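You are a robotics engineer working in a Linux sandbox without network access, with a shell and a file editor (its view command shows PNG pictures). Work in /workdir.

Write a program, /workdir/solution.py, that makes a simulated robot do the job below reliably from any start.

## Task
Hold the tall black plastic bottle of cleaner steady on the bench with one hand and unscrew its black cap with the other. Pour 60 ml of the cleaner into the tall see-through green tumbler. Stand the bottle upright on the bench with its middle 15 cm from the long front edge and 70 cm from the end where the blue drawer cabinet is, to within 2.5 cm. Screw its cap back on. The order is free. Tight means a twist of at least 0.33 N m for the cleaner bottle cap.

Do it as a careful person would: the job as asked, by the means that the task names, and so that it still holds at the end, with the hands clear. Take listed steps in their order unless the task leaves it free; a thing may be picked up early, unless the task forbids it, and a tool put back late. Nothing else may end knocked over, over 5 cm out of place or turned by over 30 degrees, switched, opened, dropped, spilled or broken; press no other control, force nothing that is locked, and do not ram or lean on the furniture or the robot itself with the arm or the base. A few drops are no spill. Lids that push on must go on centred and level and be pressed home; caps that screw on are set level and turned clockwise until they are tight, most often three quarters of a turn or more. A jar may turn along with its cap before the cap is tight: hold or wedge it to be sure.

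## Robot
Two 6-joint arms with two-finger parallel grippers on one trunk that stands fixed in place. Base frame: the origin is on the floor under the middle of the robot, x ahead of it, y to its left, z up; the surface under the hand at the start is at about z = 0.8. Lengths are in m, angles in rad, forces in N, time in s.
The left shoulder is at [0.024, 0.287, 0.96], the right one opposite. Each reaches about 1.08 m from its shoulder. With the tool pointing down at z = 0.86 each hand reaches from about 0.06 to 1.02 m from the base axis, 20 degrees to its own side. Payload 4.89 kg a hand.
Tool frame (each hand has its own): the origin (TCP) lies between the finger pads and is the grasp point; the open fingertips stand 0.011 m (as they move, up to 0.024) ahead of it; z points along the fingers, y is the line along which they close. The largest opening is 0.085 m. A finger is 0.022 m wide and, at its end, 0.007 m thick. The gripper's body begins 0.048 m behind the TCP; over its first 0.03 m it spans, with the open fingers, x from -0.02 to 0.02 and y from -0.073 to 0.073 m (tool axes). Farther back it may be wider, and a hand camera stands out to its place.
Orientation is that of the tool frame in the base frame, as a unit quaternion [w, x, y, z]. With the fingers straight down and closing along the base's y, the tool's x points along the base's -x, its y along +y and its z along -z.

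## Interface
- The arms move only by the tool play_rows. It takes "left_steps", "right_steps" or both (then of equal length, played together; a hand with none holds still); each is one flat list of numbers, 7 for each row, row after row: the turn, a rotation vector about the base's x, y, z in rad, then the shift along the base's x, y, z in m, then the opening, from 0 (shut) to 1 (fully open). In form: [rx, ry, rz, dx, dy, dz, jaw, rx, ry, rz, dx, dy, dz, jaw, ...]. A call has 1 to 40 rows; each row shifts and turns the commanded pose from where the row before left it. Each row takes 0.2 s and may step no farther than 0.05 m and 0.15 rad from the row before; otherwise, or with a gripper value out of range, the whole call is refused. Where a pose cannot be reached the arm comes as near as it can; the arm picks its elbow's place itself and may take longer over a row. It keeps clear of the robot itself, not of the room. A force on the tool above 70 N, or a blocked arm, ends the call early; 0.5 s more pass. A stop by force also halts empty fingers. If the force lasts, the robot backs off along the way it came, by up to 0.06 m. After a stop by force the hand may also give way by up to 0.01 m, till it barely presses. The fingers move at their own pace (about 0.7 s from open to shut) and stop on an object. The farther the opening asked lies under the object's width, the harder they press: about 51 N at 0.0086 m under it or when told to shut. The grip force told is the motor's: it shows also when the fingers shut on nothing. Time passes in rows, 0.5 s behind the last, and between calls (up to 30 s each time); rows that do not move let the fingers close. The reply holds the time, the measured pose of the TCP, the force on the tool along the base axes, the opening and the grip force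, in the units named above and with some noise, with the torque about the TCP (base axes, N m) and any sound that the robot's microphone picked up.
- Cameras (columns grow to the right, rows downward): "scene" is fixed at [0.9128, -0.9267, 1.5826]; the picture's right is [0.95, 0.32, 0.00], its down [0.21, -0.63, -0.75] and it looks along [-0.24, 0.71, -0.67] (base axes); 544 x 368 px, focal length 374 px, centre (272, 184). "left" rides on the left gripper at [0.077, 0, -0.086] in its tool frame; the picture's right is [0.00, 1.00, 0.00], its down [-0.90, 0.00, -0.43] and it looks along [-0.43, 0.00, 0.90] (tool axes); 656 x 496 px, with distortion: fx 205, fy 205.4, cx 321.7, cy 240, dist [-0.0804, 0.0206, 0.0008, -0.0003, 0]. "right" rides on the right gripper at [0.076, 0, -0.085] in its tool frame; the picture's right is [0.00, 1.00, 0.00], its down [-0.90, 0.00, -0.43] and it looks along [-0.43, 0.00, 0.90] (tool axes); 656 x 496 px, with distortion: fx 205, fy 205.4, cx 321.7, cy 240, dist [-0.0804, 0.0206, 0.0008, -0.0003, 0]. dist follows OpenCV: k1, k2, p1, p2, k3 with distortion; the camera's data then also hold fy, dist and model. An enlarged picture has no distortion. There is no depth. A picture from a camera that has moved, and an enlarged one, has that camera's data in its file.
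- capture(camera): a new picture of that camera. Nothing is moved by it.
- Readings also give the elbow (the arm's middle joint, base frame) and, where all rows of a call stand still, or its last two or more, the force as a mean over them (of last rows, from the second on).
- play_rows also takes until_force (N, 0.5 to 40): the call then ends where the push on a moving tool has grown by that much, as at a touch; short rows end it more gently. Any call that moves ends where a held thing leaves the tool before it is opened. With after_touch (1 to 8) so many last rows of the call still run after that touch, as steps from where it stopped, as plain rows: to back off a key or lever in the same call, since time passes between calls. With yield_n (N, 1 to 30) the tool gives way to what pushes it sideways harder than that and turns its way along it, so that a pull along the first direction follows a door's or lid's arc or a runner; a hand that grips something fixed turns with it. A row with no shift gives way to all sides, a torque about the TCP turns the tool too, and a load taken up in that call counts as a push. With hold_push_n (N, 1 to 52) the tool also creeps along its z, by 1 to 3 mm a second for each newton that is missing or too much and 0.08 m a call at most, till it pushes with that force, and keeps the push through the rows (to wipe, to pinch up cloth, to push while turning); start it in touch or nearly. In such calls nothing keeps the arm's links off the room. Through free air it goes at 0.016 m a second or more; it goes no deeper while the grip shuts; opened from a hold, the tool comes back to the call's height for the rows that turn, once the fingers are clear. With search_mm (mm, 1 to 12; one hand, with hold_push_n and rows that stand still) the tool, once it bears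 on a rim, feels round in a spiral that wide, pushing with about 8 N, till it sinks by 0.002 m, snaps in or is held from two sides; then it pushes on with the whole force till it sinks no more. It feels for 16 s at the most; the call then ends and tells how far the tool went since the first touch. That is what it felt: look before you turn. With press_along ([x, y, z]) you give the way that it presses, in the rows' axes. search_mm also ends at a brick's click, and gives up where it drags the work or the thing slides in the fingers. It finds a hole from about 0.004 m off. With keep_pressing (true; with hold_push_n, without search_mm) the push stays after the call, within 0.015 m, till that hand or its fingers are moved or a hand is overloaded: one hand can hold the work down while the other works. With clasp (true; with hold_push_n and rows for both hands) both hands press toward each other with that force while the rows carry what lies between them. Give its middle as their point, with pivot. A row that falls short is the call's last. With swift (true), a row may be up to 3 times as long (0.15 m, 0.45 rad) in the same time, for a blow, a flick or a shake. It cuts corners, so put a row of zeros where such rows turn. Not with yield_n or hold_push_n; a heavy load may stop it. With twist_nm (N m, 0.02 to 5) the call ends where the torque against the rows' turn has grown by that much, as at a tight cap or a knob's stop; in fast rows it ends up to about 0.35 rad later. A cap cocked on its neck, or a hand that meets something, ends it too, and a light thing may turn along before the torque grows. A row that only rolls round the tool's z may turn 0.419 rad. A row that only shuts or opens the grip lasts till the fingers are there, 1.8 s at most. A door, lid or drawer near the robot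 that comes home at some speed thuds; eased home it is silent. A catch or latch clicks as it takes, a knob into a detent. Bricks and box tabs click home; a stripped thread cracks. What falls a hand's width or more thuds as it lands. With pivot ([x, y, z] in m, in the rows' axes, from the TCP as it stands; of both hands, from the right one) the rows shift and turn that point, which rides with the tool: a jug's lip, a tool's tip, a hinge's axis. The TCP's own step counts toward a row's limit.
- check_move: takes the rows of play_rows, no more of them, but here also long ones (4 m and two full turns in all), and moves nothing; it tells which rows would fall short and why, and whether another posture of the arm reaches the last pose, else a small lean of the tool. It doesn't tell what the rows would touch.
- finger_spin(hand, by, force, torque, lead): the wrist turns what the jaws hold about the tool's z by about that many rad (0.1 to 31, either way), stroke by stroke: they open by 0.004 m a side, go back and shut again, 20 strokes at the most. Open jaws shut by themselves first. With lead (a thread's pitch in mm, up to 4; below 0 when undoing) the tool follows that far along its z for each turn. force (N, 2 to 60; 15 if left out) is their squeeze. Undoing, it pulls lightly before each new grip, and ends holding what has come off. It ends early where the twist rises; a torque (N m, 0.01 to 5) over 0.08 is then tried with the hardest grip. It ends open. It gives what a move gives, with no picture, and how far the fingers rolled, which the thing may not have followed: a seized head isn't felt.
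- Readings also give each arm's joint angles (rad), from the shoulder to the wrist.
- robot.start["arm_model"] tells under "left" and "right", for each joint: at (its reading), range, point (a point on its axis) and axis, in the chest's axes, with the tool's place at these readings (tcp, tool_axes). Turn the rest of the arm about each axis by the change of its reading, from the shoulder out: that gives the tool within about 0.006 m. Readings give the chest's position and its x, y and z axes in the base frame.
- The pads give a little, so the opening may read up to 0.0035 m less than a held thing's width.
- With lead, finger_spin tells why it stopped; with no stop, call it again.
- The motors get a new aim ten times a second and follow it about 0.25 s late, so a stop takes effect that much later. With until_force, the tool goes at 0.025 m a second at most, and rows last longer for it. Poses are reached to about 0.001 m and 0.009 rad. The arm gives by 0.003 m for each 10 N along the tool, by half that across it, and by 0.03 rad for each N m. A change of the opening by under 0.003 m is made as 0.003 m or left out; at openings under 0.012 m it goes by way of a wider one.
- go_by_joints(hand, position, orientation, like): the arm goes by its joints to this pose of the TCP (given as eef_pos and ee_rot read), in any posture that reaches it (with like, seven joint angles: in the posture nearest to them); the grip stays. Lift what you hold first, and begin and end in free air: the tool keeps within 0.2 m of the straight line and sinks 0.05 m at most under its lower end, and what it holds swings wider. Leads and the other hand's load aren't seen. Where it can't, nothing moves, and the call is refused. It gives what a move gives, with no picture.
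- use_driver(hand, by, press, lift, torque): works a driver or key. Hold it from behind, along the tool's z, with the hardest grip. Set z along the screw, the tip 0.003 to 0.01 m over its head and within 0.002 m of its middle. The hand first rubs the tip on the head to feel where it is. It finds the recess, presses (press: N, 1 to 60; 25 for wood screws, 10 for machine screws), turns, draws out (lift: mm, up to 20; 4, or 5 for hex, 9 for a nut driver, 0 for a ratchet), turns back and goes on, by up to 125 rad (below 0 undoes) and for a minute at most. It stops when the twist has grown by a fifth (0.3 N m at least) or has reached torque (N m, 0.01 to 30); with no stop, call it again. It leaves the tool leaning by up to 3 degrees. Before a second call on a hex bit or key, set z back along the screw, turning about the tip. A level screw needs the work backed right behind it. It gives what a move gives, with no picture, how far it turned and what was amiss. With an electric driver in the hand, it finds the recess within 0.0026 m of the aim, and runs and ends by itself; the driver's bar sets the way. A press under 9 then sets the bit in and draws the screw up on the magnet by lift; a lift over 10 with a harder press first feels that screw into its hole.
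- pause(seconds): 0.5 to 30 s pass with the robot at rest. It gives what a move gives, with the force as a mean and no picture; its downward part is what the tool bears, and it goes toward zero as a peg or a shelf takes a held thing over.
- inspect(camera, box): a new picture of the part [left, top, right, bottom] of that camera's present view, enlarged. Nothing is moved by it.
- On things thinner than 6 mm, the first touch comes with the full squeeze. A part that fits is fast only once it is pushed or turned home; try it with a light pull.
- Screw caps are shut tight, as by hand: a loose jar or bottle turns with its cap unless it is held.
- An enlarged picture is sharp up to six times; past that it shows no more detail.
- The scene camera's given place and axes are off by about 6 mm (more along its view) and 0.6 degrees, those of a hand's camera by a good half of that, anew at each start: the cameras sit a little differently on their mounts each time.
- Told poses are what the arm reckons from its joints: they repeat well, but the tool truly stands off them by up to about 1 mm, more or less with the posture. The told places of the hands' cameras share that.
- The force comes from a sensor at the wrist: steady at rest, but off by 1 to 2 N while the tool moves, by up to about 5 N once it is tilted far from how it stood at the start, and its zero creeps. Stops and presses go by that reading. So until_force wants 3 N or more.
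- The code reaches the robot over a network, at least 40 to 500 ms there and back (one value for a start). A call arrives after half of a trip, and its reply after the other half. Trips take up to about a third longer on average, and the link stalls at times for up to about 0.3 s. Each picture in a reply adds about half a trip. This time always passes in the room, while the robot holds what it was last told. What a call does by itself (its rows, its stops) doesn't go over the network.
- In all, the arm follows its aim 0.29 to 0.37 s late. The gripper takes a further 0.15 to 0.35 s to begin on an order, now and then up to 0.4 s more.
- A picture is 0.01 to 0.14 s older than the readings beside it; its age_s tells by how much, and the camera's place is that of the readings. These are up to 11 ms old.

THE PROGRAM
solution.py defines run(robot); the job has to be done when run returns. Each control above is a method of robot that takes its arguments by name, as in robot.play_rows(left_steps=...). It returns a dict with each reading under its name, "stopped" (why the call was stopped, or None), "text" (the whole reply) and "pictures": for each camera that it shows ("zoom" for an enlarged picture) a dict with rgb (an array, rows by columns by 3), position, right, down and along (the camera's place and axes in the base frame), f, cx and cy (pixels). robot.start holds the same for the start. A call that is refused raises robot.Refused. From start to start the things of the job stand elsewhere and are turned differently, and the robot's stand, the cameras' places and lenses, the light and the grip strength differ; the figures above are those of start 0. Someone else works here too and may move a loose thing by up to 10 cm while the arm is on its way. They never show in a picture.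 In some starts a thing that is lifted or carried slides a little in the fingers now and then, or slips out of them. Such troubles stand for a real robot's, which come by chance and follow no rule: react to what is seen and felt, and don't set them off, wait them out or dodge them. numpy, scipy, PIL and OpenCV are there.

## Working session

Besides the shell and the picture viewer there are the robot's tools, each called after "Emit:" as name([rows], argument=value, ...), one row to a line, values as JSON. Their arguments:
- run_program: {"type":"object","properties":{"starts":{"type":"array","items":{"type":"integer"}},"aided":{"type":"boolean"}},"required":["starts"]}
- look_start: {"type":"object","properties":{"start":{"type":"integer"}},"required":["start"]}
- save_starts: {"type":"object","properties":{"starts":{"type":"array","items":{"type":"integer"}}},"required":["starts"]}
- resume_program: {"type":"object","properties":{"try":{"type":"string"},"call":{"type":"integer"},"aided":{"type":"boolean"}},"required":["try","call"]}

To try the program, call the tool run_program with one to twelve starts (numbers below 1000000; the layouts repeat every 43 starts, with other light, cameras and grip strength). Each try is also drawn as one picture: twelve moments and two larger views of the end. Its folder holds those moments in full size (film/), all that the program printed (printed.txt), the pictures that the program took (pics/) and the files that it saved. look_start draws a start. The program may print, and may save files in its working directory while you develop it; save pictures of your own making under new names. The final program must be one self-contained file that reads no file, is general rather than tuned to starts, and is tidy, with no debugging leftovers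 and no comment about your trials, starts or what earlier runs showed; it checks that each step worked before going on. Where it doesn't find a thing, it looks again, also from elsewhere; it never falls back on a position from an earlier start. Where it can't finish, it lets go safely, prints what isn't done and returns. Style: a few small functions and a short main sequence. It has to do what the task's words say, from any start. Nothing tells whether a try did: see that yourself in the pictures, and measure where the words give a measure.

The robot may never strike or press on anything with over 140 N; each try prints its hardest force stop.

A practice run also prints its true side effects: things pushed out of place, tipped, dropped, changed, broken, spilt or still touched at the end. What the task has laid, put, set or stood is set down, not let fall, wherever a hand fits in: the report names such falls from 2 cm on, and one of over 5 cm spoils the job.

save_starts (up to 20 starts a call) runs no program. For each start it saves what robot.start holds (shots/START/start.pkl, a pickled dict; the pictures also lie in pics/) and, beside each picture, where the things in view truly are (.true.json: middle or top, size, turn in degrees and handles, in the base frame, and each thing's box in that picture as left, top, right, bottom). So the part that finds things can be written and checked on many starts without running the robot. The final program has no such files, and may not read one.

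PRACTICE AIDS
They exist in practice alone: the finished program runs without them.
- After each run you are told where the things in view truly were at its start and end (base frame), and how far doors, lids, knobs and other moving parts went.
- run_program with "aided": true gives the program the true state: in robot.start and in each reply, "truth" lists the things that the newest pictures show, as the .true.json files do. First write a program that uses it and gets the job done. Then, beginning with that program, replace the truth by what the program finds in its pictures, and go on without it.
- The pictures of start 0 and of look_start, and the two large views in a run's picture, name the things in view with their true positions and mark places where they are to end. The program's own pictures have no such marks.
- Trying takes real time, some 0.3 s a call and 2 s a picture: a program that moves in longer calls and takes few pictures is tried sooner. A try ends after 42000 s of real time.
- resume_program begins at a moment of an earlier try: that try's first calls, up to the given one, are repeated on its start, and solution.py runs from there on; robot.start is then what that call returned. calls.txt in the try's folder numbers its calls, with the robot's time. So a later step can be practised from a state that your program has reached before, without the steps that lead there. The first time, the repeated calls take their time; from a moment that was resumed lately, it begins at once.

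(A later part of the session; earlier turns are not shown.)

```bash
cd /workdir; cat src/c_vision2.py; cat src/f_steps.py
```

```text
# ---------------------------------------------------------------- the tumbler

def rim_score(pic, gray, centres, gap):
    """Up to 1: how clearly a thin pale level ring of the tumbler's size shows round each of the centres."""
    pixels = project(pic, centres[..., None, :] + circle(RIM_RADIUS))
    normals = gap * ring_normals(pixels)
    ridge = sample(gray, pixels) - np.maximum(sample(gray, pixels + normals), sample(gray, pixels - normals))
    return np.tanh(4 * np.maximum(np.nan_to_num(ridge), -0.05)).mean(-1)


def spot_rims(pic, middle, reach, count):
    """The likeliest rims at the tumbler's height within reach of middle, best first."""
    middle = at_height(middle, BENCH_Z + RIM_HEIGHT)
    scale = pixels_per_mm(pic, middle)
    gray = logs(pic, max(0.7, scale)).mean(0)
    grid = plane(middle, reach, 0.002)
    return peaks(np.array([rim_score(pic, gray, row, max(2.0, 3 * scale)) for row in grid]), grid, count, 8)


def fit_rim(pic, guess, reach):
    """The middle of the rim within reach of guess, in three dimensions, and how clearly it shows."""
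    guess = spot_rims(pic, guess, reach, 1)[0]
    scale = pixels_per_mm(pic, guess)
    sight = (guess - pic["position"]) / np.linalg.norm(guess - pic["position"])
    starts = np.arange(-0.016, 0.0161, 0.002)[:, None, None, None] * sight + plane(guess, 0.004, 0.001)
    starts = starts.reshape(-1, 3)
    gray, gap = logs(pic, max(0.7, 0.45 * scale)).mean(0), max(2.0, 1.6 * scale)
    return climb(lambda centre: rim_score(pic, gray, centre, gap), starts[rim_score(pic, gray, starts, gap).argmax()])


def align_rim(pic, rim):
    """The known rim, shifted a little across the line of sight to where this picture shows it."""
    scale = pixels_per_mm(pic, rim)
    across = np.cross(UP, rim - pic["position"])
    rims = lattice(rim, [across / np.linalg.norm(across), UP], 0.003, 0.00025)
    return rims[rim_score(pic, logs(pic, 0.3 * scale).mean(0), rims, 1.3 * scale).argmax()]


def greenness(pic, rim):
    """How much greener the tumbler's wall is than its colourless rim."""
    red, green, _ = logs(pic, 1.0)
    wall = rim + np.vstack([circle(0.01) - depth * UP for depth in (0.02, 0.03, 0.04)])
    tint = [np.nanmedian(sample(green - red, project(pic, p))) for p in (wall, rim + circle(RIM_RADIUS))]
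    return tint[0] - tint[1]


def inner_radius(depth):
    (low, floor), (high, top) = TUMBLER_INSIDE
    return low + (high - low) * depth / (top - floor)


def millilitres(depth):
    low, high = inner_radius(0), inner_radius(depth)
    return 1e6 * np.pi * depth * (low * low + low * high + high * high) / 3


def read_level(pic, rim):
    """The amount in the tumbler, from the pale disc of its surface; None if none shows above the stained foot."""
    depths = np.arange(0.018, 0.08, 0.0002)
    heights = depths + TUMBLER_INSIDE[0][1] - RIM_HEIGHT
    discs = inner_radius(depths)[:, None, None] * circle(1, 120) + heights[:, None, None] * UP
    pixels, scale = project(pic, align_rim(pic, rim) + discs), pixels_per_mm(pic, rim)
    gray, outward = logs(pic, 0.3 * scale).mean(0), 0.5 * scale * ring_normals(pixels)
    scores = np.tanh(np.nan_to_num(sample(gray, pixels - outward) - sample(gray, pixels + outward)) / 0.06).mean(1)
    print("LEVEL", millilitres(depths[scores.argmax()]), scores.max(), rim, align_rim(pic, rim) - rim)
    return millilitres(depths[scores.argmax()]) if scores.max() > 0.3 else None


# ---------------------------------------------------------------- finding things

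def find_goal(rig):
    """Measure the bench's front edge and cabinet end from above its corner; returns the bottle's place."""
    rough = [front_edge(rig.robot.start["pictures"][hand]) for hand in ("left", "right")]
    x, y = np.mean([edge[1] for edge in rough if edge] or [0.35]) + 0.14, -0.6
    for _ in range(6):
        rig.move("right", np.array([x, y, 1.12]), from_above(0))
        pic = rig.look("right")
        front = front_edge(pic)
        end = front and end_edge(pic, front)
        print("EDGES", front, end)
        if not end:
            x, y = x + (0 if front else 0.04), max(y - 0.12, -0.9)
            continue
        corner = np.linalg.solve([front[0], end[0]], [front[1], end[1]])
        if abs(y - corner[1] - 0.1) < 0.07:
            rig.move("right", np.array([x, min(y + 0.55, -0.25), 1.12]))
            front = front_edge(rig.look("right")) or front
            print("MIDDLE", front)
            return at_height(np.linalg.solve([front[0], end[0]], [front[1] + FROM_FRONT, end[1] + FROM_END]), BENCH_Z)
        x, y = corner + [0.14, 0.1]
    raise Failure("the bench's corner was not found")


def search_tumbler(rig, views, middle, reach):
    """Look round middle from one pose of the left hand after another; returns the middle of the tumbler's rim."""
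    for position, axes in views:
        rig.move("left", position, axes, step=0.02, swing=0.06)
        for spot in spot_rims(rig.look("left", drum(middle, reach)), middle, reach, 4):
            pic = rig.look("left", drum(spot, 0.045, 0.07))
            rim, score = fit_rim(pic, spot, 0.012)
            print("RIM", spot, rim, score, greenness(pic, rim))
            if score > 0.45 and greenness(pic, rim) > 0.01:
                return rim
    raise Failure("the tumbler was not found")


def find_tumbler(rig, goal):
    """Turn the left hand to its sideways posture and search the back of the bench with it."""
    views = [(np.array([0.62, y, 1.15]), from_side(yaw, 0.35)) for y, yaw in ((0.32, -0.4), (0.2, -0.1), (0.25, -0.8))]
    rig.call("go_by_joints", hand="left", position=views[0][0].tolist(), like=[-0.2, 0, 0, 2.0, 0.3, -1.1, 0],
             orientation=np.roll(Rotation.from_matrix(views[0][1]).as_quat(), 1).tolist())
    rig.aim["left"] = views[0]
    rim = search_tumbler(rig, views, at_height(goal + [0.4, 0.25, 0], BENCH_Z + RIM_HEIGHT), 0.24)
    rig.move("left", np.array([0.6, 0.42, 1.1]), from_side(-0.2))
    return rim


def find_bottle(rig, shape):
    """The foot of the SHUT or OPEN bottle, on which two pictures from above agree."""
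    pics = []
    for x, y in ((0.5, -0.25), (0.5, -0.05), (0.6, -0.2), (0.45, 0.05), (0.55, -0.35)):
        rig.move("right", np.array([x, y, 1.17]), from_above(0))
        pics = pics[-1:] + [rig.look("right")]
        for spot in spot_bottle(pics) if len(pics) == 2 else []:
            (other, first), (foot, second) = (fit_standing(pic, shape, spot, 0.03) for pic in pics)
            print("FOUND", other, first, foot, second)
            if first + second > 0.85 and np.linalg.norm(foot - other) < 0.015:
                return foot
    raise Failure("the bottle was not found standing")


def find_cap(rig, goal):
    """The foot of the loose cap on the bare front of the bench, on which two pictures from above agree."""
    for aside in (-0.1, -0.3, 0.05, -0.45):
        middle = goal + aside * np.array([0, 1, 0])
        move_over(rig, middle + LOOK_HEIGHT * UP)
        spot, first = fit_standing(rig.look("right"), LOOSE_CAP, middle, 0.14)
        move_over(rig, spot + 0.2 * UP)
        foot, second = fit_standing(rig.look("right"), LOOSE_CAP, spot, 0.03)
        print("LOOSE", spot, first, foot, second)
        if min(first, second) > 0.28 and np.linalg.norm(foot - spot) < 0.008:
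            return foot
    raise Failure("the cap was not found on the bench")


def see_bottle(rig, shape, guess):
    """The standing bottle's foot, as the right camera shows it near guess; or None."""
    foot, score = fit_standing(rig.look("right"), shape, guess, 0.03)
    print("BOTTLE", foot, score)
    return foot if score > 0.21 else None


def see_mouth(rig):
    """The middle of the held bottle's mouth in the left tool's axes."""
    for _ in range(2):
        here, axes = rig.pose("left")
        guess = here + axes @ MOUTH
        mouth, score = fit_neck(rig.look("left", drum(guess, 0.035, 0.035, 0.035)), guess, axes[:, [1, 2, 0]])
        print("MOUTH", (mouth - here) @ axes, score)
        if score > 0.45 and rig.holds("left"):
            return (mouth - here) @ axes
        rig.shift("left", 0.02 * UP)
    raise Slip("the bottle's neck is not where it should be in the left hand")


# ---------------------------------------------------------------- bringing the bottle

def centre_over_bottle(rig, foot):
    """Look down on the bottle from two sides, which also gives the right camera's own error. Returns its foot."""
    sides = from_above(CAP_YAW - 2.4), from_above(CAP_YAW)
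    for _ in range(5):
        seen = []
        for axes in sides:
            rig.move("right", foot + LOOK_HEIGHT * UP, axes, swing=0.14)
            seen.append(see_bottle(rig, SHUT, foot))
        if seen[0] is None or seen[1] is None:
            foot = find_bottle(rig, SHUT)
            continue
        error = np.append(np.linalg.solve((sides[0] - sides[1])[:2, :2], (seen[0] - seen[1])[:2]), 0)
        print("ERROR", error)
        if np.linalg.norm(error) < 0.012 and np.linalg.norm(seen[1] - foot) < 0.025:
            rig.camera_error["right"] += error
            return seen[1] - sides[1] @ error
        foot = seen[1]
    raise Failure("the bottle's place could not be measured")


def take_by_cap(rig, foot):
    """Come down over the standing bottle and close the right hand on its cap; false if it is not there."""
    for height in (0.205, CAP_GRIP):
        touched = rig.feel("right", foot + height * UP, 4)
        seen = see_bottle(rig, SHUT, foot)
        if touched or seen is None or np.linalg.norm(seen - foot) > 0.008:
            return False
    rig.grip("right", 0)
    return rig.holds("right")


def bring_bottle(rig, goal):
    """Carry the shut bottle by its cap to the goal and hand it to the left hand. Returns about how much it holds."""
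    for _ in range(5):
        rig.grip("right", CAP_OPENING)
        rig.move("right", at_height(rig.aim["right"][0], BENCH_Z + 0.32), step=0.012)
        foot = centre_over_bottle(rig, find_bottle(rig, SHUT))
        tare = rig.load("right")
        if not take_by_cap(rig, foot):
            continue
        try:
            rig.shift("right", 0.016 * UP, step=0.006)
            volume = (rig.load("right") - tare) / 9.81 * 1000 - EMPTY_GRAMS
            rig.move("right", goal + (CAP_GRIP + 0.016) * UP, step=0.015)
            rig.feel("right", goal + (CAP_GRIP - 0.012) * UP, 5)
            print("SET", rig.pose("right")[0], volume)
            rig.move("left", body_grip(goal, 0.13)[0] + [0.05, 0.05, 0.12], from_side(HOLD_YAW))
            if rig.holds("right") and volume > AMOUNT and take_by_body(rig, SHUT, goal, 0.008):
                rig.grip("right", 0.048)
                return volume
        except Slip as slip:
            print(f"Taking the bottle again: {slip}.")
    raise Failure("the bottle could not be carried to its place")


# ---------------------------------------------------------------- holding it

def body_grip(foot, back=0.0):
    """The left hand's pose on the standing bottle's body, or so far back from it."""
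    axes = from_side(HOLD_YAW)
    return foot + BOTTLE_HEIGHT * UP - axes @ (MOUTH + [0, 0, back]), axes


def upright(rig):
    """Whether the left hand is turned so that a bottle in it is upright."""
    return rig.aim["left"][1][2, 0] > 0.99


def look_down(rig, shape, guess):
    """The foot of the bottle, seen from straight above; it is looked for near guess first."""
    for _ in range(5):
        move_over(rig, guess + LOOK_HEIGHT * UP)
        foot = see_bottle(rig, shape, guess)
        if foot is not None and np.linalg.norm(foot - guess) < 0.015:
            return foot
        guess = find_bottle(rig, shape) if foot is None else foot
    raise Failure("the bottle's place could not be measured")


def let_off(rig, hand):
    """Open the hand and draw it back."""
    rig.grip(hand, CAP_OPENING if hand == "right" else FULL_OPENING)
    rig.shift(hand, -0.12 * rig.aim[hand][1][:, 2], step=0.015)


def take_by_body(rig, shape, foot, within):
    """Close the left hand round the bottle, if the right camera still shows it that near foot; true if it holds."""
    rig.move("left", *body_grip(foot, 0.12), step=0.03)
    rig.move("left", *body_grip(foot, 0.07), step=0.02)
    seen = see_bottle(rig, shape, foot)
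    if seen is not None and np.linalg.norm(seen - foot) < within:
        rig.move("left", *body_grip(foot), step=0.005)
        rig.grip("left", BODY_OPENING)
        if rig.holds("left"):
            return True
        rig.grip("left", FULL_OPENING)
    rig.move("left", *body_grip(foot, 0.12), step=0.015)
    return False


def take_standing(rig, foot):
    """Take the open bottle that stands near foot with the left hand, guided by the right camera."""
    for _ in range(4):
        foot = look_down(rig, OPEN, foot)
        if take_by_body(rig, OPEN, foot, 0.005):
            return
    raise Failure("the left hand could not take the bottle")


def held_foot(rig):
    """Where the bottle's foot is, if it has not slid in the left hand."""
    here, axes = rig.aim["left"]
    return here + axes @ (MOUTH - [BOTTLE_HEIGHT, 0, 0])


def lift_bottle(rig):
    rig.move("left", at_height(rig.aim["left"][0], CARRY_Z), step=0.008)


def stand_bottle(rig, goal):
    """Stand the open bottle at the goal; it is let go and taken afresh, so that it is flat on the bench."""
    grip, axes = body_grip(goal)
    for _ in range(5):
        print("STAND", held_foot(rig) - goal)
        if rig.holds("left") and np.linalg.norm(held_foot(rig) - goal) < 0.01:
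            return
        try:
            if rig.holds("left"):
                cap_aside(rig, goal)
                lift_bottle(rig)
                rig.move("left", at_height(grip, CARRY_Z), axes, step=0.02, swing=0.05)
                rig.feel("left", grip - 0.02 * UP, 6)
        except Slip as slip:
            print(f"Taking the bottle again: {slip}.")
        if not upright(rig):
            raise Failure("the bottle has fallen out of the hand")
        foot = at_height(held_foot(rig), BENCH_Z)
        let_off(rig, "left")
        take_standing(rig, foot)
    raise Failure("the bottle could not be stood at its place")


# ---------------------------------------------------------------- the cap

def roll_back(rig):
    """Undo the right wrist's roll, the way round that its joint allows."""
    joints = rig.now["right_joint angles"]
    here, axes = rig.aim["right"]
    rig.play("right", [(here, axes @ turned(UP, k / 16 * (joints[0] - CAP_YAW - joints[6]))) for k in range(1, 17)])


def spin_off(rig, seat):
    """Unscrew the cap and lift it clear of the neck."""
    for _ in range(3):
        rig.spin(-12, 1.5)
        if abs(rig.width("right") - 2 * CAP[0][0]) < 0.004:
            rig.jaw["right"] = 0.0
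            rig.move("right", seat + 0.03 * UP, step=0.008)
            roll_back(rig)
            return
    raise Failure("the cap does not come off")


def move_over(rig, position):
    """Move the right hand, fingers down. If the cap drops out of it on the way, it goes on empty."""
    try:
        rig.move("right", position, from_above(CAP_YAW), step=0.02)
    except Slip as slip:
        print(f"The cap has to be picked up: {slip}.")
        rig.move("right", position, from_above(CAP_YAW), step=0.02)


def cap_aside(rig, foot):
    move_over(rig, foot + [0, -0.18, CAP_GRIP + 0.03])


def unscrew(rig, foot):
    """Take the cap off the bottle that the left hand holds, and keep it aside."""
    rig.move("right", foot + CAP_GRIP * UP, step=0.004)
    spin_off(rig, foot + CAP_GRIP * UP)
    cap_aside(rig, foot)


def fetch_cap(rig, goal):
    """Pick the cap up from the bench, with the bottle out of the way."""
    if upright(rig) and rig.holds("left"):
        cap_aside(rig, goal)
        lift_bottle(rig)
        rig.move("left", at_height(goal + [0.05, 0.32, 0], CARRY_Z), step=0.015)
    for _ in range(4):
        rig.grip("right", CAP_OPENING)
        foot = find_cap(rig, goal)
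        move_over(rig, foot + 0.05 * UP)
        if not rig.feel("right", foot + LOOSE_CAP_GRIP * UP, 4):
            rig.grip("right", 0)
        move_over(rig, foot + (CAP_GRIP + 0.03) * UP)
        cap_aside(rig, goal)
        if rig.holds("right"):
            return
    raise Failure("the cap could not be picked up")


def roll_cap(rig, middle):
    """Pinch the cap by its faces with the left hand, roll it half a turn about middle and take it back."""
    grip = middle + (CAP_GRIP - np.mean(CAP, 0)[1]) * UP
    rig.move("right", grip, from_above(HOLD_YAW + np.pi), step=0.02)
    rig.move("left", middle, step=0.01)
    rig.grip("left", 0)
    let_off(rig, "right")
    for tilt in (0, np.pi / 2):
        rig.move("left", middle, from_side(HOLD_YAW, tilt=tilt))
    rig.move("right", grip, step=0.01)
    rig.grip("right", 0)


def turn_cap_over(rig):
    """Leave the bottle standing while both hands turn the cap over."""
    foot = held_foot(rig)
    middle = foot + [0.1, 0.2, 0.19]
    apart = middle - 0.1 * from_side(HOLD_YAW)[:, 2]
    let_off(rig, "left")
    rig.move("left", apart, from_side(HOLD_YAW, tilt=-np.pi / 2), step=0.02)
    rig.grip("left", 0.045)
    try:
        roll_cap(rig, middle)
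    except Slip as slip:
        print(f"The cap has to be picked up: {slip}.")
    rig.grip("left", 0.045)
    rig.move("left", apart, step=0.01)
    cap_aside(rig, foot)
    rig.move("left", apart, from_side(HOLD_YAW))
    rig.grip("left", FULL_OPENING)
    take_standing(rig, foot)


def held_sideways(rig):
    """Whether the cap, eased off a little, meets the neck when it is moved to either side."""
    here, axes = rig.pose("right")
    pushes = []
    for side in (0, 0.005, -0.005):
        rig.move("right", here + 0.002 * UP + side * axes[:, 0], step=0.003)
        pushes.append(rig.now["right_ft_force"] @ axes[:, 0])
    rig.move("right", here, step=0.003)
    print("SIDEWAYS", np.round(pushes, 1))
    return pushes[2] - pushes[1] > 4.5


def seat_cap(rig, seat):
    """Set the cap on the neck by feel, from one start after another; true once it is on."""
    for offset in (0, *circle(0.004, 4)):
        rig.move("right", seat + offset + 0.025 * UP, from_above(CAP_YAW), step=0.008)
        rig.play("right", [rig.aim["right"]] * 12, hold_push_n=6, search_mm=7)
        print("SEATED", rig.pose("right")[0] - seat, np.zeros(3) + offset)
        if held_sideways(rig):
            return True
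        rig.move("right", at_height(rig.aim["right"][0], seat[2] + 0.025), step=0.008)
    return False


def screw_on(rig):
    """Seat the cap, let it settle level and turn it; true once it is tight. One that will not seat is turned over."""
    seat = held_foot(rig) + CAP_GRIP * UP
    if not seat_cap(rig, seat):
        turn_cap_over(rig)
        return False
    rig.grip("right", 0.048)
    rig.move("right", seat + 0.003 * UP, from_above(CAP_YAW), step=0.005)
    reply = rig.spin(12, TWIST)
    if rig.width("right") < 0.043:
        rig.shift("right", 0.03 * UP)
    elif "torque asked" in (reply["stopped"] or "") and abs(reply["fingers rolled"]) > 3.5:
        rig.grip("right", CAP_OPENING)
        return True
    else:
        spin_off(rig, seat)
    return False


def stand_and_close(rig, goal):
    """Stand the bottle at the goal and screw its cap on, which is picked up first if it has dropped."""
    for _ in range(6):
        try:
            if not rig.holds("right"):
                fetch_cap(rig, goal)
            stand_bottle(rig, goal)
            if rig.holds("right") and screw_on(rig):
                return
        except Slip as slip:
            print(f"Trying again: {slip}.")
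    raise Failure("the cap could not be screwed on")


# ---------------------------------------------------------------- pouring

def pour_pose(rim, mouth, tilt, lift=0.0):
    """The left hand's pose that has the bottle's lip just over the tumbler at this tilt."""
    axes = from_side(POUR_YAW, tilt=tilt)
    lip = rim + LIP_BACK * from_side(POUR_YAW)[:, 1] + (lip_height(tilt) + lift) * UP
    return lip - axes @ (mouth - [0, NECK_RADIUS, 0]), axes


def face_tumbler(rig, rim):
    """Carry the bottle upright to well in front of the tumbler and look for it again. Returns its rim."""
    lift_bottle(rig)
    views = [(at_height(rim + [-0.3, aside, 0], CARRY_Z), from_side(POUR_YAW)) for aside in (0, -0.12, 0.1)]
    return search_tumbler(rig, views, rim, 0.14)


def aim_lip(rig, rim, rest):
    """Bring the lip down over the tumbler by sight, at a tilt that does not pour yet. Returns rim and mouth."""
    for _ in range(4):
        mouth = MOUTH
        for lift in (0.06, 0.02):
            rig.move("left", *pour_pose(rim, mouth, rest, lift), step=0.012, swing=0.04)
            mouth = see_mouth(rig)
            seen, score = fit_rim(rig.look("left", drum(rim, 0.045, 0.06, 0.01)), rim, 0.02)
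            print("NEAR", seen, score)
            if score < 0.33:
                break
            rim = seen
        else:
            rig.move("left", *pour_pose(rim, mouth, rest), step=0.006)
            return rim, mouth
        rim = face_tumbler(rig, rim)
    raise Failure("the lip could not be brought over the tumbler")


def gauge(rig, rim):
    """Back away, to see the liquid's surface at the flat angle where it shines, and read the amount."""
    rig.shift("left", from_side(POUR_YAW) @ [0, 0.05, -0.17], step=0.015)
    for _ in range(2):
        rig.call("pause", seconds=3)
        level = read_level(rig.look("left", drum(rim, 0.032, 0.095, 0.01)), rim)
        if level is not None:
            return level
        rig.shift("left", from_side(POUR_YAW) @ [0, 0.015, -0.05], step=0.015)
    return None


def reach_tumbler(rig, goal, rim, rest):
    """Get the lip over the tumbler; a bottle that slips on the way is stood down and taken again."""
    for _ in range(4):
        try:
            return aim_lip(rig, face_tumbler(rig, rim) if upright(rig) else rim, rest)
        except Slip as slip:
            print(f"Taking the bottle again: {slip}.")
            stand_bottle(rig, goal)
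            cap_aside(rig, goal)
    raise Failure("the bottle keeps slipping")


def pour(rig, goal, rim, volume):
    """Pour in brisk dips; the level after each tells how full the bottle really is. Returns the amount poured."""
    rest = min(tilt_for(volume, 0) - 0.12, 1.35)
    poured, most = 0.0, 30
    for _ in range(7):
        rim, mouth = reach_tumbler(rig, goal, rim, rest)
        tilts = plan_dip(volume, rest, min(AMOUNT + 1 - poured, most))
        stopped = rig.play("left", [pour_pose(rim, mouth, tilt) for tilt in tilts[[0, 0, 0, *range(len(tilts))]]])
        if stopped:
            raise Failure(f"the pour was stopped: {stopped}")
        rig.call("pause", seconds=3)
        level = gauge(rig, rim)
        print("DIP", [round(volume, 1), np.round(tilts, 4).tolist(), round(outflow(volume, tilts), 1), level])
        print("dip: volume", round(volume), "expected", round(outflow(volume, tilts), 1), "level", level)
        if level is None and poured:
            raise Failure("the level in the tumbler cannot be read")
        level, most = (14.0, 28) if level is None else (level, 42)
        if level > AMOUNT - 3.5:
            return level
        gain, poured = max(level - poured, 1), level
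        volume = solve(lambda before: outflow(before, tilts), gain, volume - 100, volume + 100) - gain
    raise Failure(f"only {poured:.0f} ml came out")


# ---------------------------------------------------------------- the job

def set_down(rig, hand):
    """Set down what the hand still holds in the air, open it and take it clear."""
    here = rig.aim[hand][0]
    if rig.holds(hand) and hand == "right":
        cap_aside(rig, at_height(here, BENCH_Z))
        rig.feel(hand, at_height(rig.aim[hand][0], BENCH_Z + 0.015), 5)
    elif rig.holds(hand) and here[2] > BENCH_Z + BODY_GRIP + 0.003:
        if not upright(rig):
            rig.move(hand, at_height(here - [0.2, 0, 0], CARRY_Z), from_side(POUR_YAW), step=0.015, swing=0.05)
        rig.feel(hand, at_height(rig.aim[hand][0], BENCH_Z + 0.03), 5)
    let_off(rig, hand)


def let_go(rig):
    for hand in ("right", "left"):
        try:
            set_down(rig, hand)
        except (Failure, rig.robot.Refused) as trouble:
            print(f"The {hand} hand could not get clear: {trouble}.")


def leave_in_place(rig, goal):
    """Let go and see that the shut bottle stands at the goal; if not, carry it there again."""
    for _ in range(3):
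        let_go(rig)
        if np.linalg.norm(look_down(rig, SHUT, goal) - goal) < 0.015:
            rig.shift("right", 0.08 * UP)
            return
        bring_bottle(rig, goal)
    raise Failure("the bottle does not stay at its place")


def run(robot):
    rig = Rig(robot)
    undone = ["unscrewing the cap", "pouring 60 ml", "screwing the cap on", "leaving the bottle at its place"]
    try:
        goal = find_goal(rig)
        print("GOAL", goal)
        rim = find_tumbler(rig, goal)
        volume = bring_bottle(rig, goal)
        unscrew(rig, goal)
        undone.remove("unscrewing the cap")
        try:
            print(f"Poured {pour(rig, goal, rim, volume):.0f} ml.")
            undone.remove("pouring 60 ml")
        except Failure as trouble:
            print(f"Trouble: {trouble}.")
        stand_and_close(rig, goal)
        undone.remove("screwing the cap on")
        leave_in_place(rig, goal)
        undone.remove("leaving the bottle at its place")
    except (Failure, robot.Refused) as trouble:
        print(f"Trouble: {trouble}.")
        let_go(rig)
    print("Not done: " + ", ".join(undone) + "." if undone else "Done.")
```

```bash
cd /workdir; cat src/a_head.py src/d_flow.py; cat g4.py; cat build.sh
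```

```text
"""Unscrew the cleaner bottle, pour 60 ml into the green tumbler, stand the bottle at its place and cap it.

The right hand works from above: it measures the bench, brings the bottle and handles the cap.
The left hand works from the side: it holds the bottle, pours, and reads the level in the tumbler.
Lengths are in m, angles in rad, amounts in ml.
"""
import cv2
import numpy as np
from scipy.ndimage import gaussian_filter, map_coordinates
from scipy.optimize import brentq, minimize
from scipy.spatial.transform import Rotation

# The job.
AMOUNT = 60.0
FROM_FRONT, FROM_END = 0.15, 0.70
TWIST = 0.5

# The things; their shapes are (radius, height over the foot).
UP = np.array([0.0, 0.0, 1.0])
BENCH_Z = 0.80
BODY = [(0.034, 0.0), (0.034, 0.130), (0.0245, 0.146), (0.0123, 0.153)]
NECK = [(0.0123, 0.153), (0.0123, 0.165)]
CAP = [(0.016, 0.1545), (0.016, 0.1675)]
SHUT, OPEN, LOOSE_CAP = BODY + CAP, BODY + NECK, [(0.016, 0.0), (0.016, 0.013)]
NECK_RADIUS, BOTTLE_HEIGHT = NECK[1]
WALL, EMPTY_GRAMS, PITCH_MM = 0.001, 52, 3
TUMBLER_INSIDE = [(0.0168, 0.004), (0.0234, 0.0915)]
RIM_RADIUS, RIM_HEIGHT = 0.02465, 0.0915

# The grips: heights over the bottle's foot, and the middle of its mouth in the left tool's axes.
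ROW_TIME, FULL_OPENING = 0.2, 0.085
CAP_GRIP, LOOSE_CAP_GRIP, BODY_GRIP = 0.177, 0.0245, 0.075
CAP_OPENING, BODY_OPENING = 0.065, 0.055
MOUTH = np.array([BOTTLE_HEIGHT - BODY_GRIP, 0, -0.011])
HOLD_YAW, POUR_YAW = -1.0, -0.8
CAP_YAW = HOLD_YAW + np.pi / 2
CARRY_Z, LOOK_HEIGHT = 1.0, 0.25

# The pour: the flow is WEIR * head ** 2, and at a smaller head than BRISK_HEAD it tends to run down the neck.
# Tipping over one period of the liquid's slosh keeps the stream even. The lip is held just short of the rim's middle.
WEIR, BRISK_HEAD, SLOSH_TIME, LIP_BACK = 3.1e5, 0.0065, 0.6, 0.001


class Failure(Exception):
    """A step that could not be done."""


class Slip(Failure):
    """What a hand holds has left it, or slid too far in it."""


# ---------------------------------------------------------------- how the bottle pours

def bottle_radius(height):
    return np.interp(height, *np.transpose(BODY + NECK[1:])[::-1])


def held_volume(tilt, head):
    """The amount in the bottle at this tilt when its surface stands head above the lip."""
    height = np.linspace(0.002, BOTTLE_HEIGHT, 82)
    radius = bottle_radius(height) - WALL
    wet = (np.asarray(head)[..., None] + (height[-1] - height) * np.cos(tilt)) / np.sin(tilt) - radius[-1]
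    part = np.clip(wet / radius, -1, 1)
    area = radius ** 2 * (np.arccos(-part) + part * np.sqrt(1 - part ** 2))
    return 1e6 * area.mean(-1) * (height[-1] - height[0])


def solve(rising, value, low, high):
    """Where between low and high a rising function reaches value, or comes nearest to it."""
    value = np.clip(value, rising(low), rising(high))
    return brentq(lambda x: rising(x) - value, low, high, xtol=1e-3 * (high - low) / 4)


def tilt_for(volume, head):
    """The tilt at which that amount stands head above the lip."""
    return solve(lambda tilt: -held_volume(tilt, head), -volume, 0.5, 1.9)


def outflow(volume, tilts):
    """The amount that runs over the lip while the bottle takes one tilt a row."""
    heads, step = np.linspace(0, 0.02, 21), 0.04
    times = np.arange(0, ROW_TIME * (len(tilts) - 1), step)
    left = volume
    for tilt in np.interp(times, ROW_TIME * np.arange(len(tilts)), tilts):
        left -= step * WEIR * np.interp(left, held_volume(tilt, heads), heads) ** 2
    return volume - left


def plan_dip(volume, rest, wanted):
    """The tilts, one a row, of a dip from rest and back that pours the wanted amount in an even stream."""
    def dip(extra, hold):
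        rows = np.cumsum([0, ramp, hold, ramp])
        return np.interp(range(rows[-1] + 1), rows, [rest, first + extra, last + extra, rest])

    first, last = tilt_for(volume, BRISK_HEAD), tilt_for(volume - wanted, BRISK_HEAD)
    ramp = max(round(SLOSH_TIME / ROW_TIME), int((last + 0.02 - rest) / 0.14) + 1)
    hold = next((rows for rows in range(1, 24) if outflow(volume, dip(0, rows)) >= wanted), 24)
    return dip(solve(lambda extra: outflow(volume, dip(extra, hold)), wanted, -0.08, 0.02), hold)


def lip_height(tilt):
    """How far over the rim the lip has to be for the bottle's shoulder to clear it."""
    down = np.linspace(0, 0.06, 61)
    out = bottle_radius(BOTTLE_HEIGHT - down) - NECK_RADIUS
    back, drop = down * np.sin(tilt) - out * np.cos(tilt), down * np.cos(tilt) + out * np.sin(tilt)
    return drop[back < RIM_RADIUS - LIP_BACK + 0.003].max() + 0.005


import pickle,io,contextlib
from sol import *
S=pickle.load(open('gset.pkl','rb'))
TRUE={'132/128':20,'132/132':20,'133/127':25,'134/129':21,'134/132':21,'138/128':20,'138/131':20,'109/125':20,'109/129':20,'34/109':18,'34/112':18,'38/105':23,'38/108':23,'39/233':15,'39/236':15,'71/105':8,'71/108':8}
depths=np.arange(0.018,0.08,0.0002); ML=millilitres(depths); heights=depths+TUMBLER_INSIDE[0][1]-RIM_HEIGHT
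data=[]
for name,p,rim in S:
    rim=align_rim(p,rim); sc=pixels_per_mm(p,rim); gray=logs(p,0.3*sc).mean(0)
    sight=at_height(rim-p['position'],0); sight/=np.linalg.norm(sight); across=np.cross(UP,sight)
    ring=circle(1,120); far=ring@sight
    V={}
    for lat in (-0.0005,0,0.0005):
      for dr in (-0.0004,0,0.0004):
        px=project(p,rim+lat*across+(inner_radius(depths)[:,None,None]+dr)*ring+heights[:,None,None]*UP); n=sc*ring_normals(px)
        V[lat,dr]=np.stack([np.nan_to_num(sample(gray,px+k*n)) for k in (-1,-0.7,-0.5,0,0.5,0.7,1)]).astype(np.float32)
    base=np.tanh((V[0,0][2]-V[0,0][4])/0.06).mean(1)
    data.append((name,TRUE.get(name,ML[base.argmax()]),V,far))
def ev(tag,f,keys):
    T=[];Fa=[]
    for name,true,V,far in data:
        s=np.max([f(V[k],far) for k in keys],0); near=np.abs(ML-true)<2.5
        Fa.append((s[np.abs(ML-true)>5].max(),name))
        if near.any(): T.append((s[near].max(),name,true,s[near].max()>=s.max()-1e-6))
    hi=sorted(t for t in T if t[2]>26); lo=sorted(t for t in T if t[2]<=26)
    print(tag,'| true>26 min',[round(float(t[0]),2) for t in hi[:5]],'wrong',sum(not t[3] for t in hi),'| low',np.round(np.percentile([t[0] for t in lo],[10,50]),2),'wrong',sum(not t[3] for t in lo),'/',len(lo),'| false max',[(round(float(a),2),n) for a,n in sorted(Fa)[-3:]])
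K0=[(0,0)]; K3=[(l,0) for l in (-0.0005,0,0.0005)]; K9=list(data[0][2])
step=lambda v,far:np.tanh((v[2]-v[4])/0.06).mean(1)
ev('base',step,K0); ev('lat',step,K3); ev('lat+r',step,K9)
for t in (0.02,0.03):
    ev(f'tanh{t}',lambda v,far:np.tanh((v[2]-v[4])/t).mean(1),K3)
    ev(f'tanh{t} no sides',lambda v,far:np.tanh((v[2]-v[4])/t)[:,np.abs(far)>0.35].mean(1),K3)
    ev(f'far step + near ridge {t}',lambda v,far:np.tanh(np.where(far>0,v[2]-v[4],v[3]-(v[1]+v[5])/2)/t)[:,np.abs(far)>0.35].mean(1),K3)
    ev(f'far step + near either {t}',lambda v,far:np.tanh(np.where(far>0,v[2]-v[4],np.maximum(v[2],v[3])-v[5])/t)[:,np.abs(far)>0.35].mean(1),K3)
    ev(f'centre-outside {t}',lambda v,far:np.tanh((v[3]-v[5])/t)[:,np.abs(far)>0.35].mean(1),K3)
    ev(f'ridge {t}',lambda v,far:np.tanh((v[3]-(v[1]+v[5])/2)/t)[:,np.abs(far)>0.35].mean(1),K3)
cd /workdir; cat src/[a-f]_*.py > sol.py
if [ "$1" = final ]; then grep -vE '^\s*print\("([A-Z]+"|dip:)' sol.py > solution.py; else cat sol.py src/z_dev.py > solution.py; fi
python3 -c "import solution"; rm -f log.txt
```

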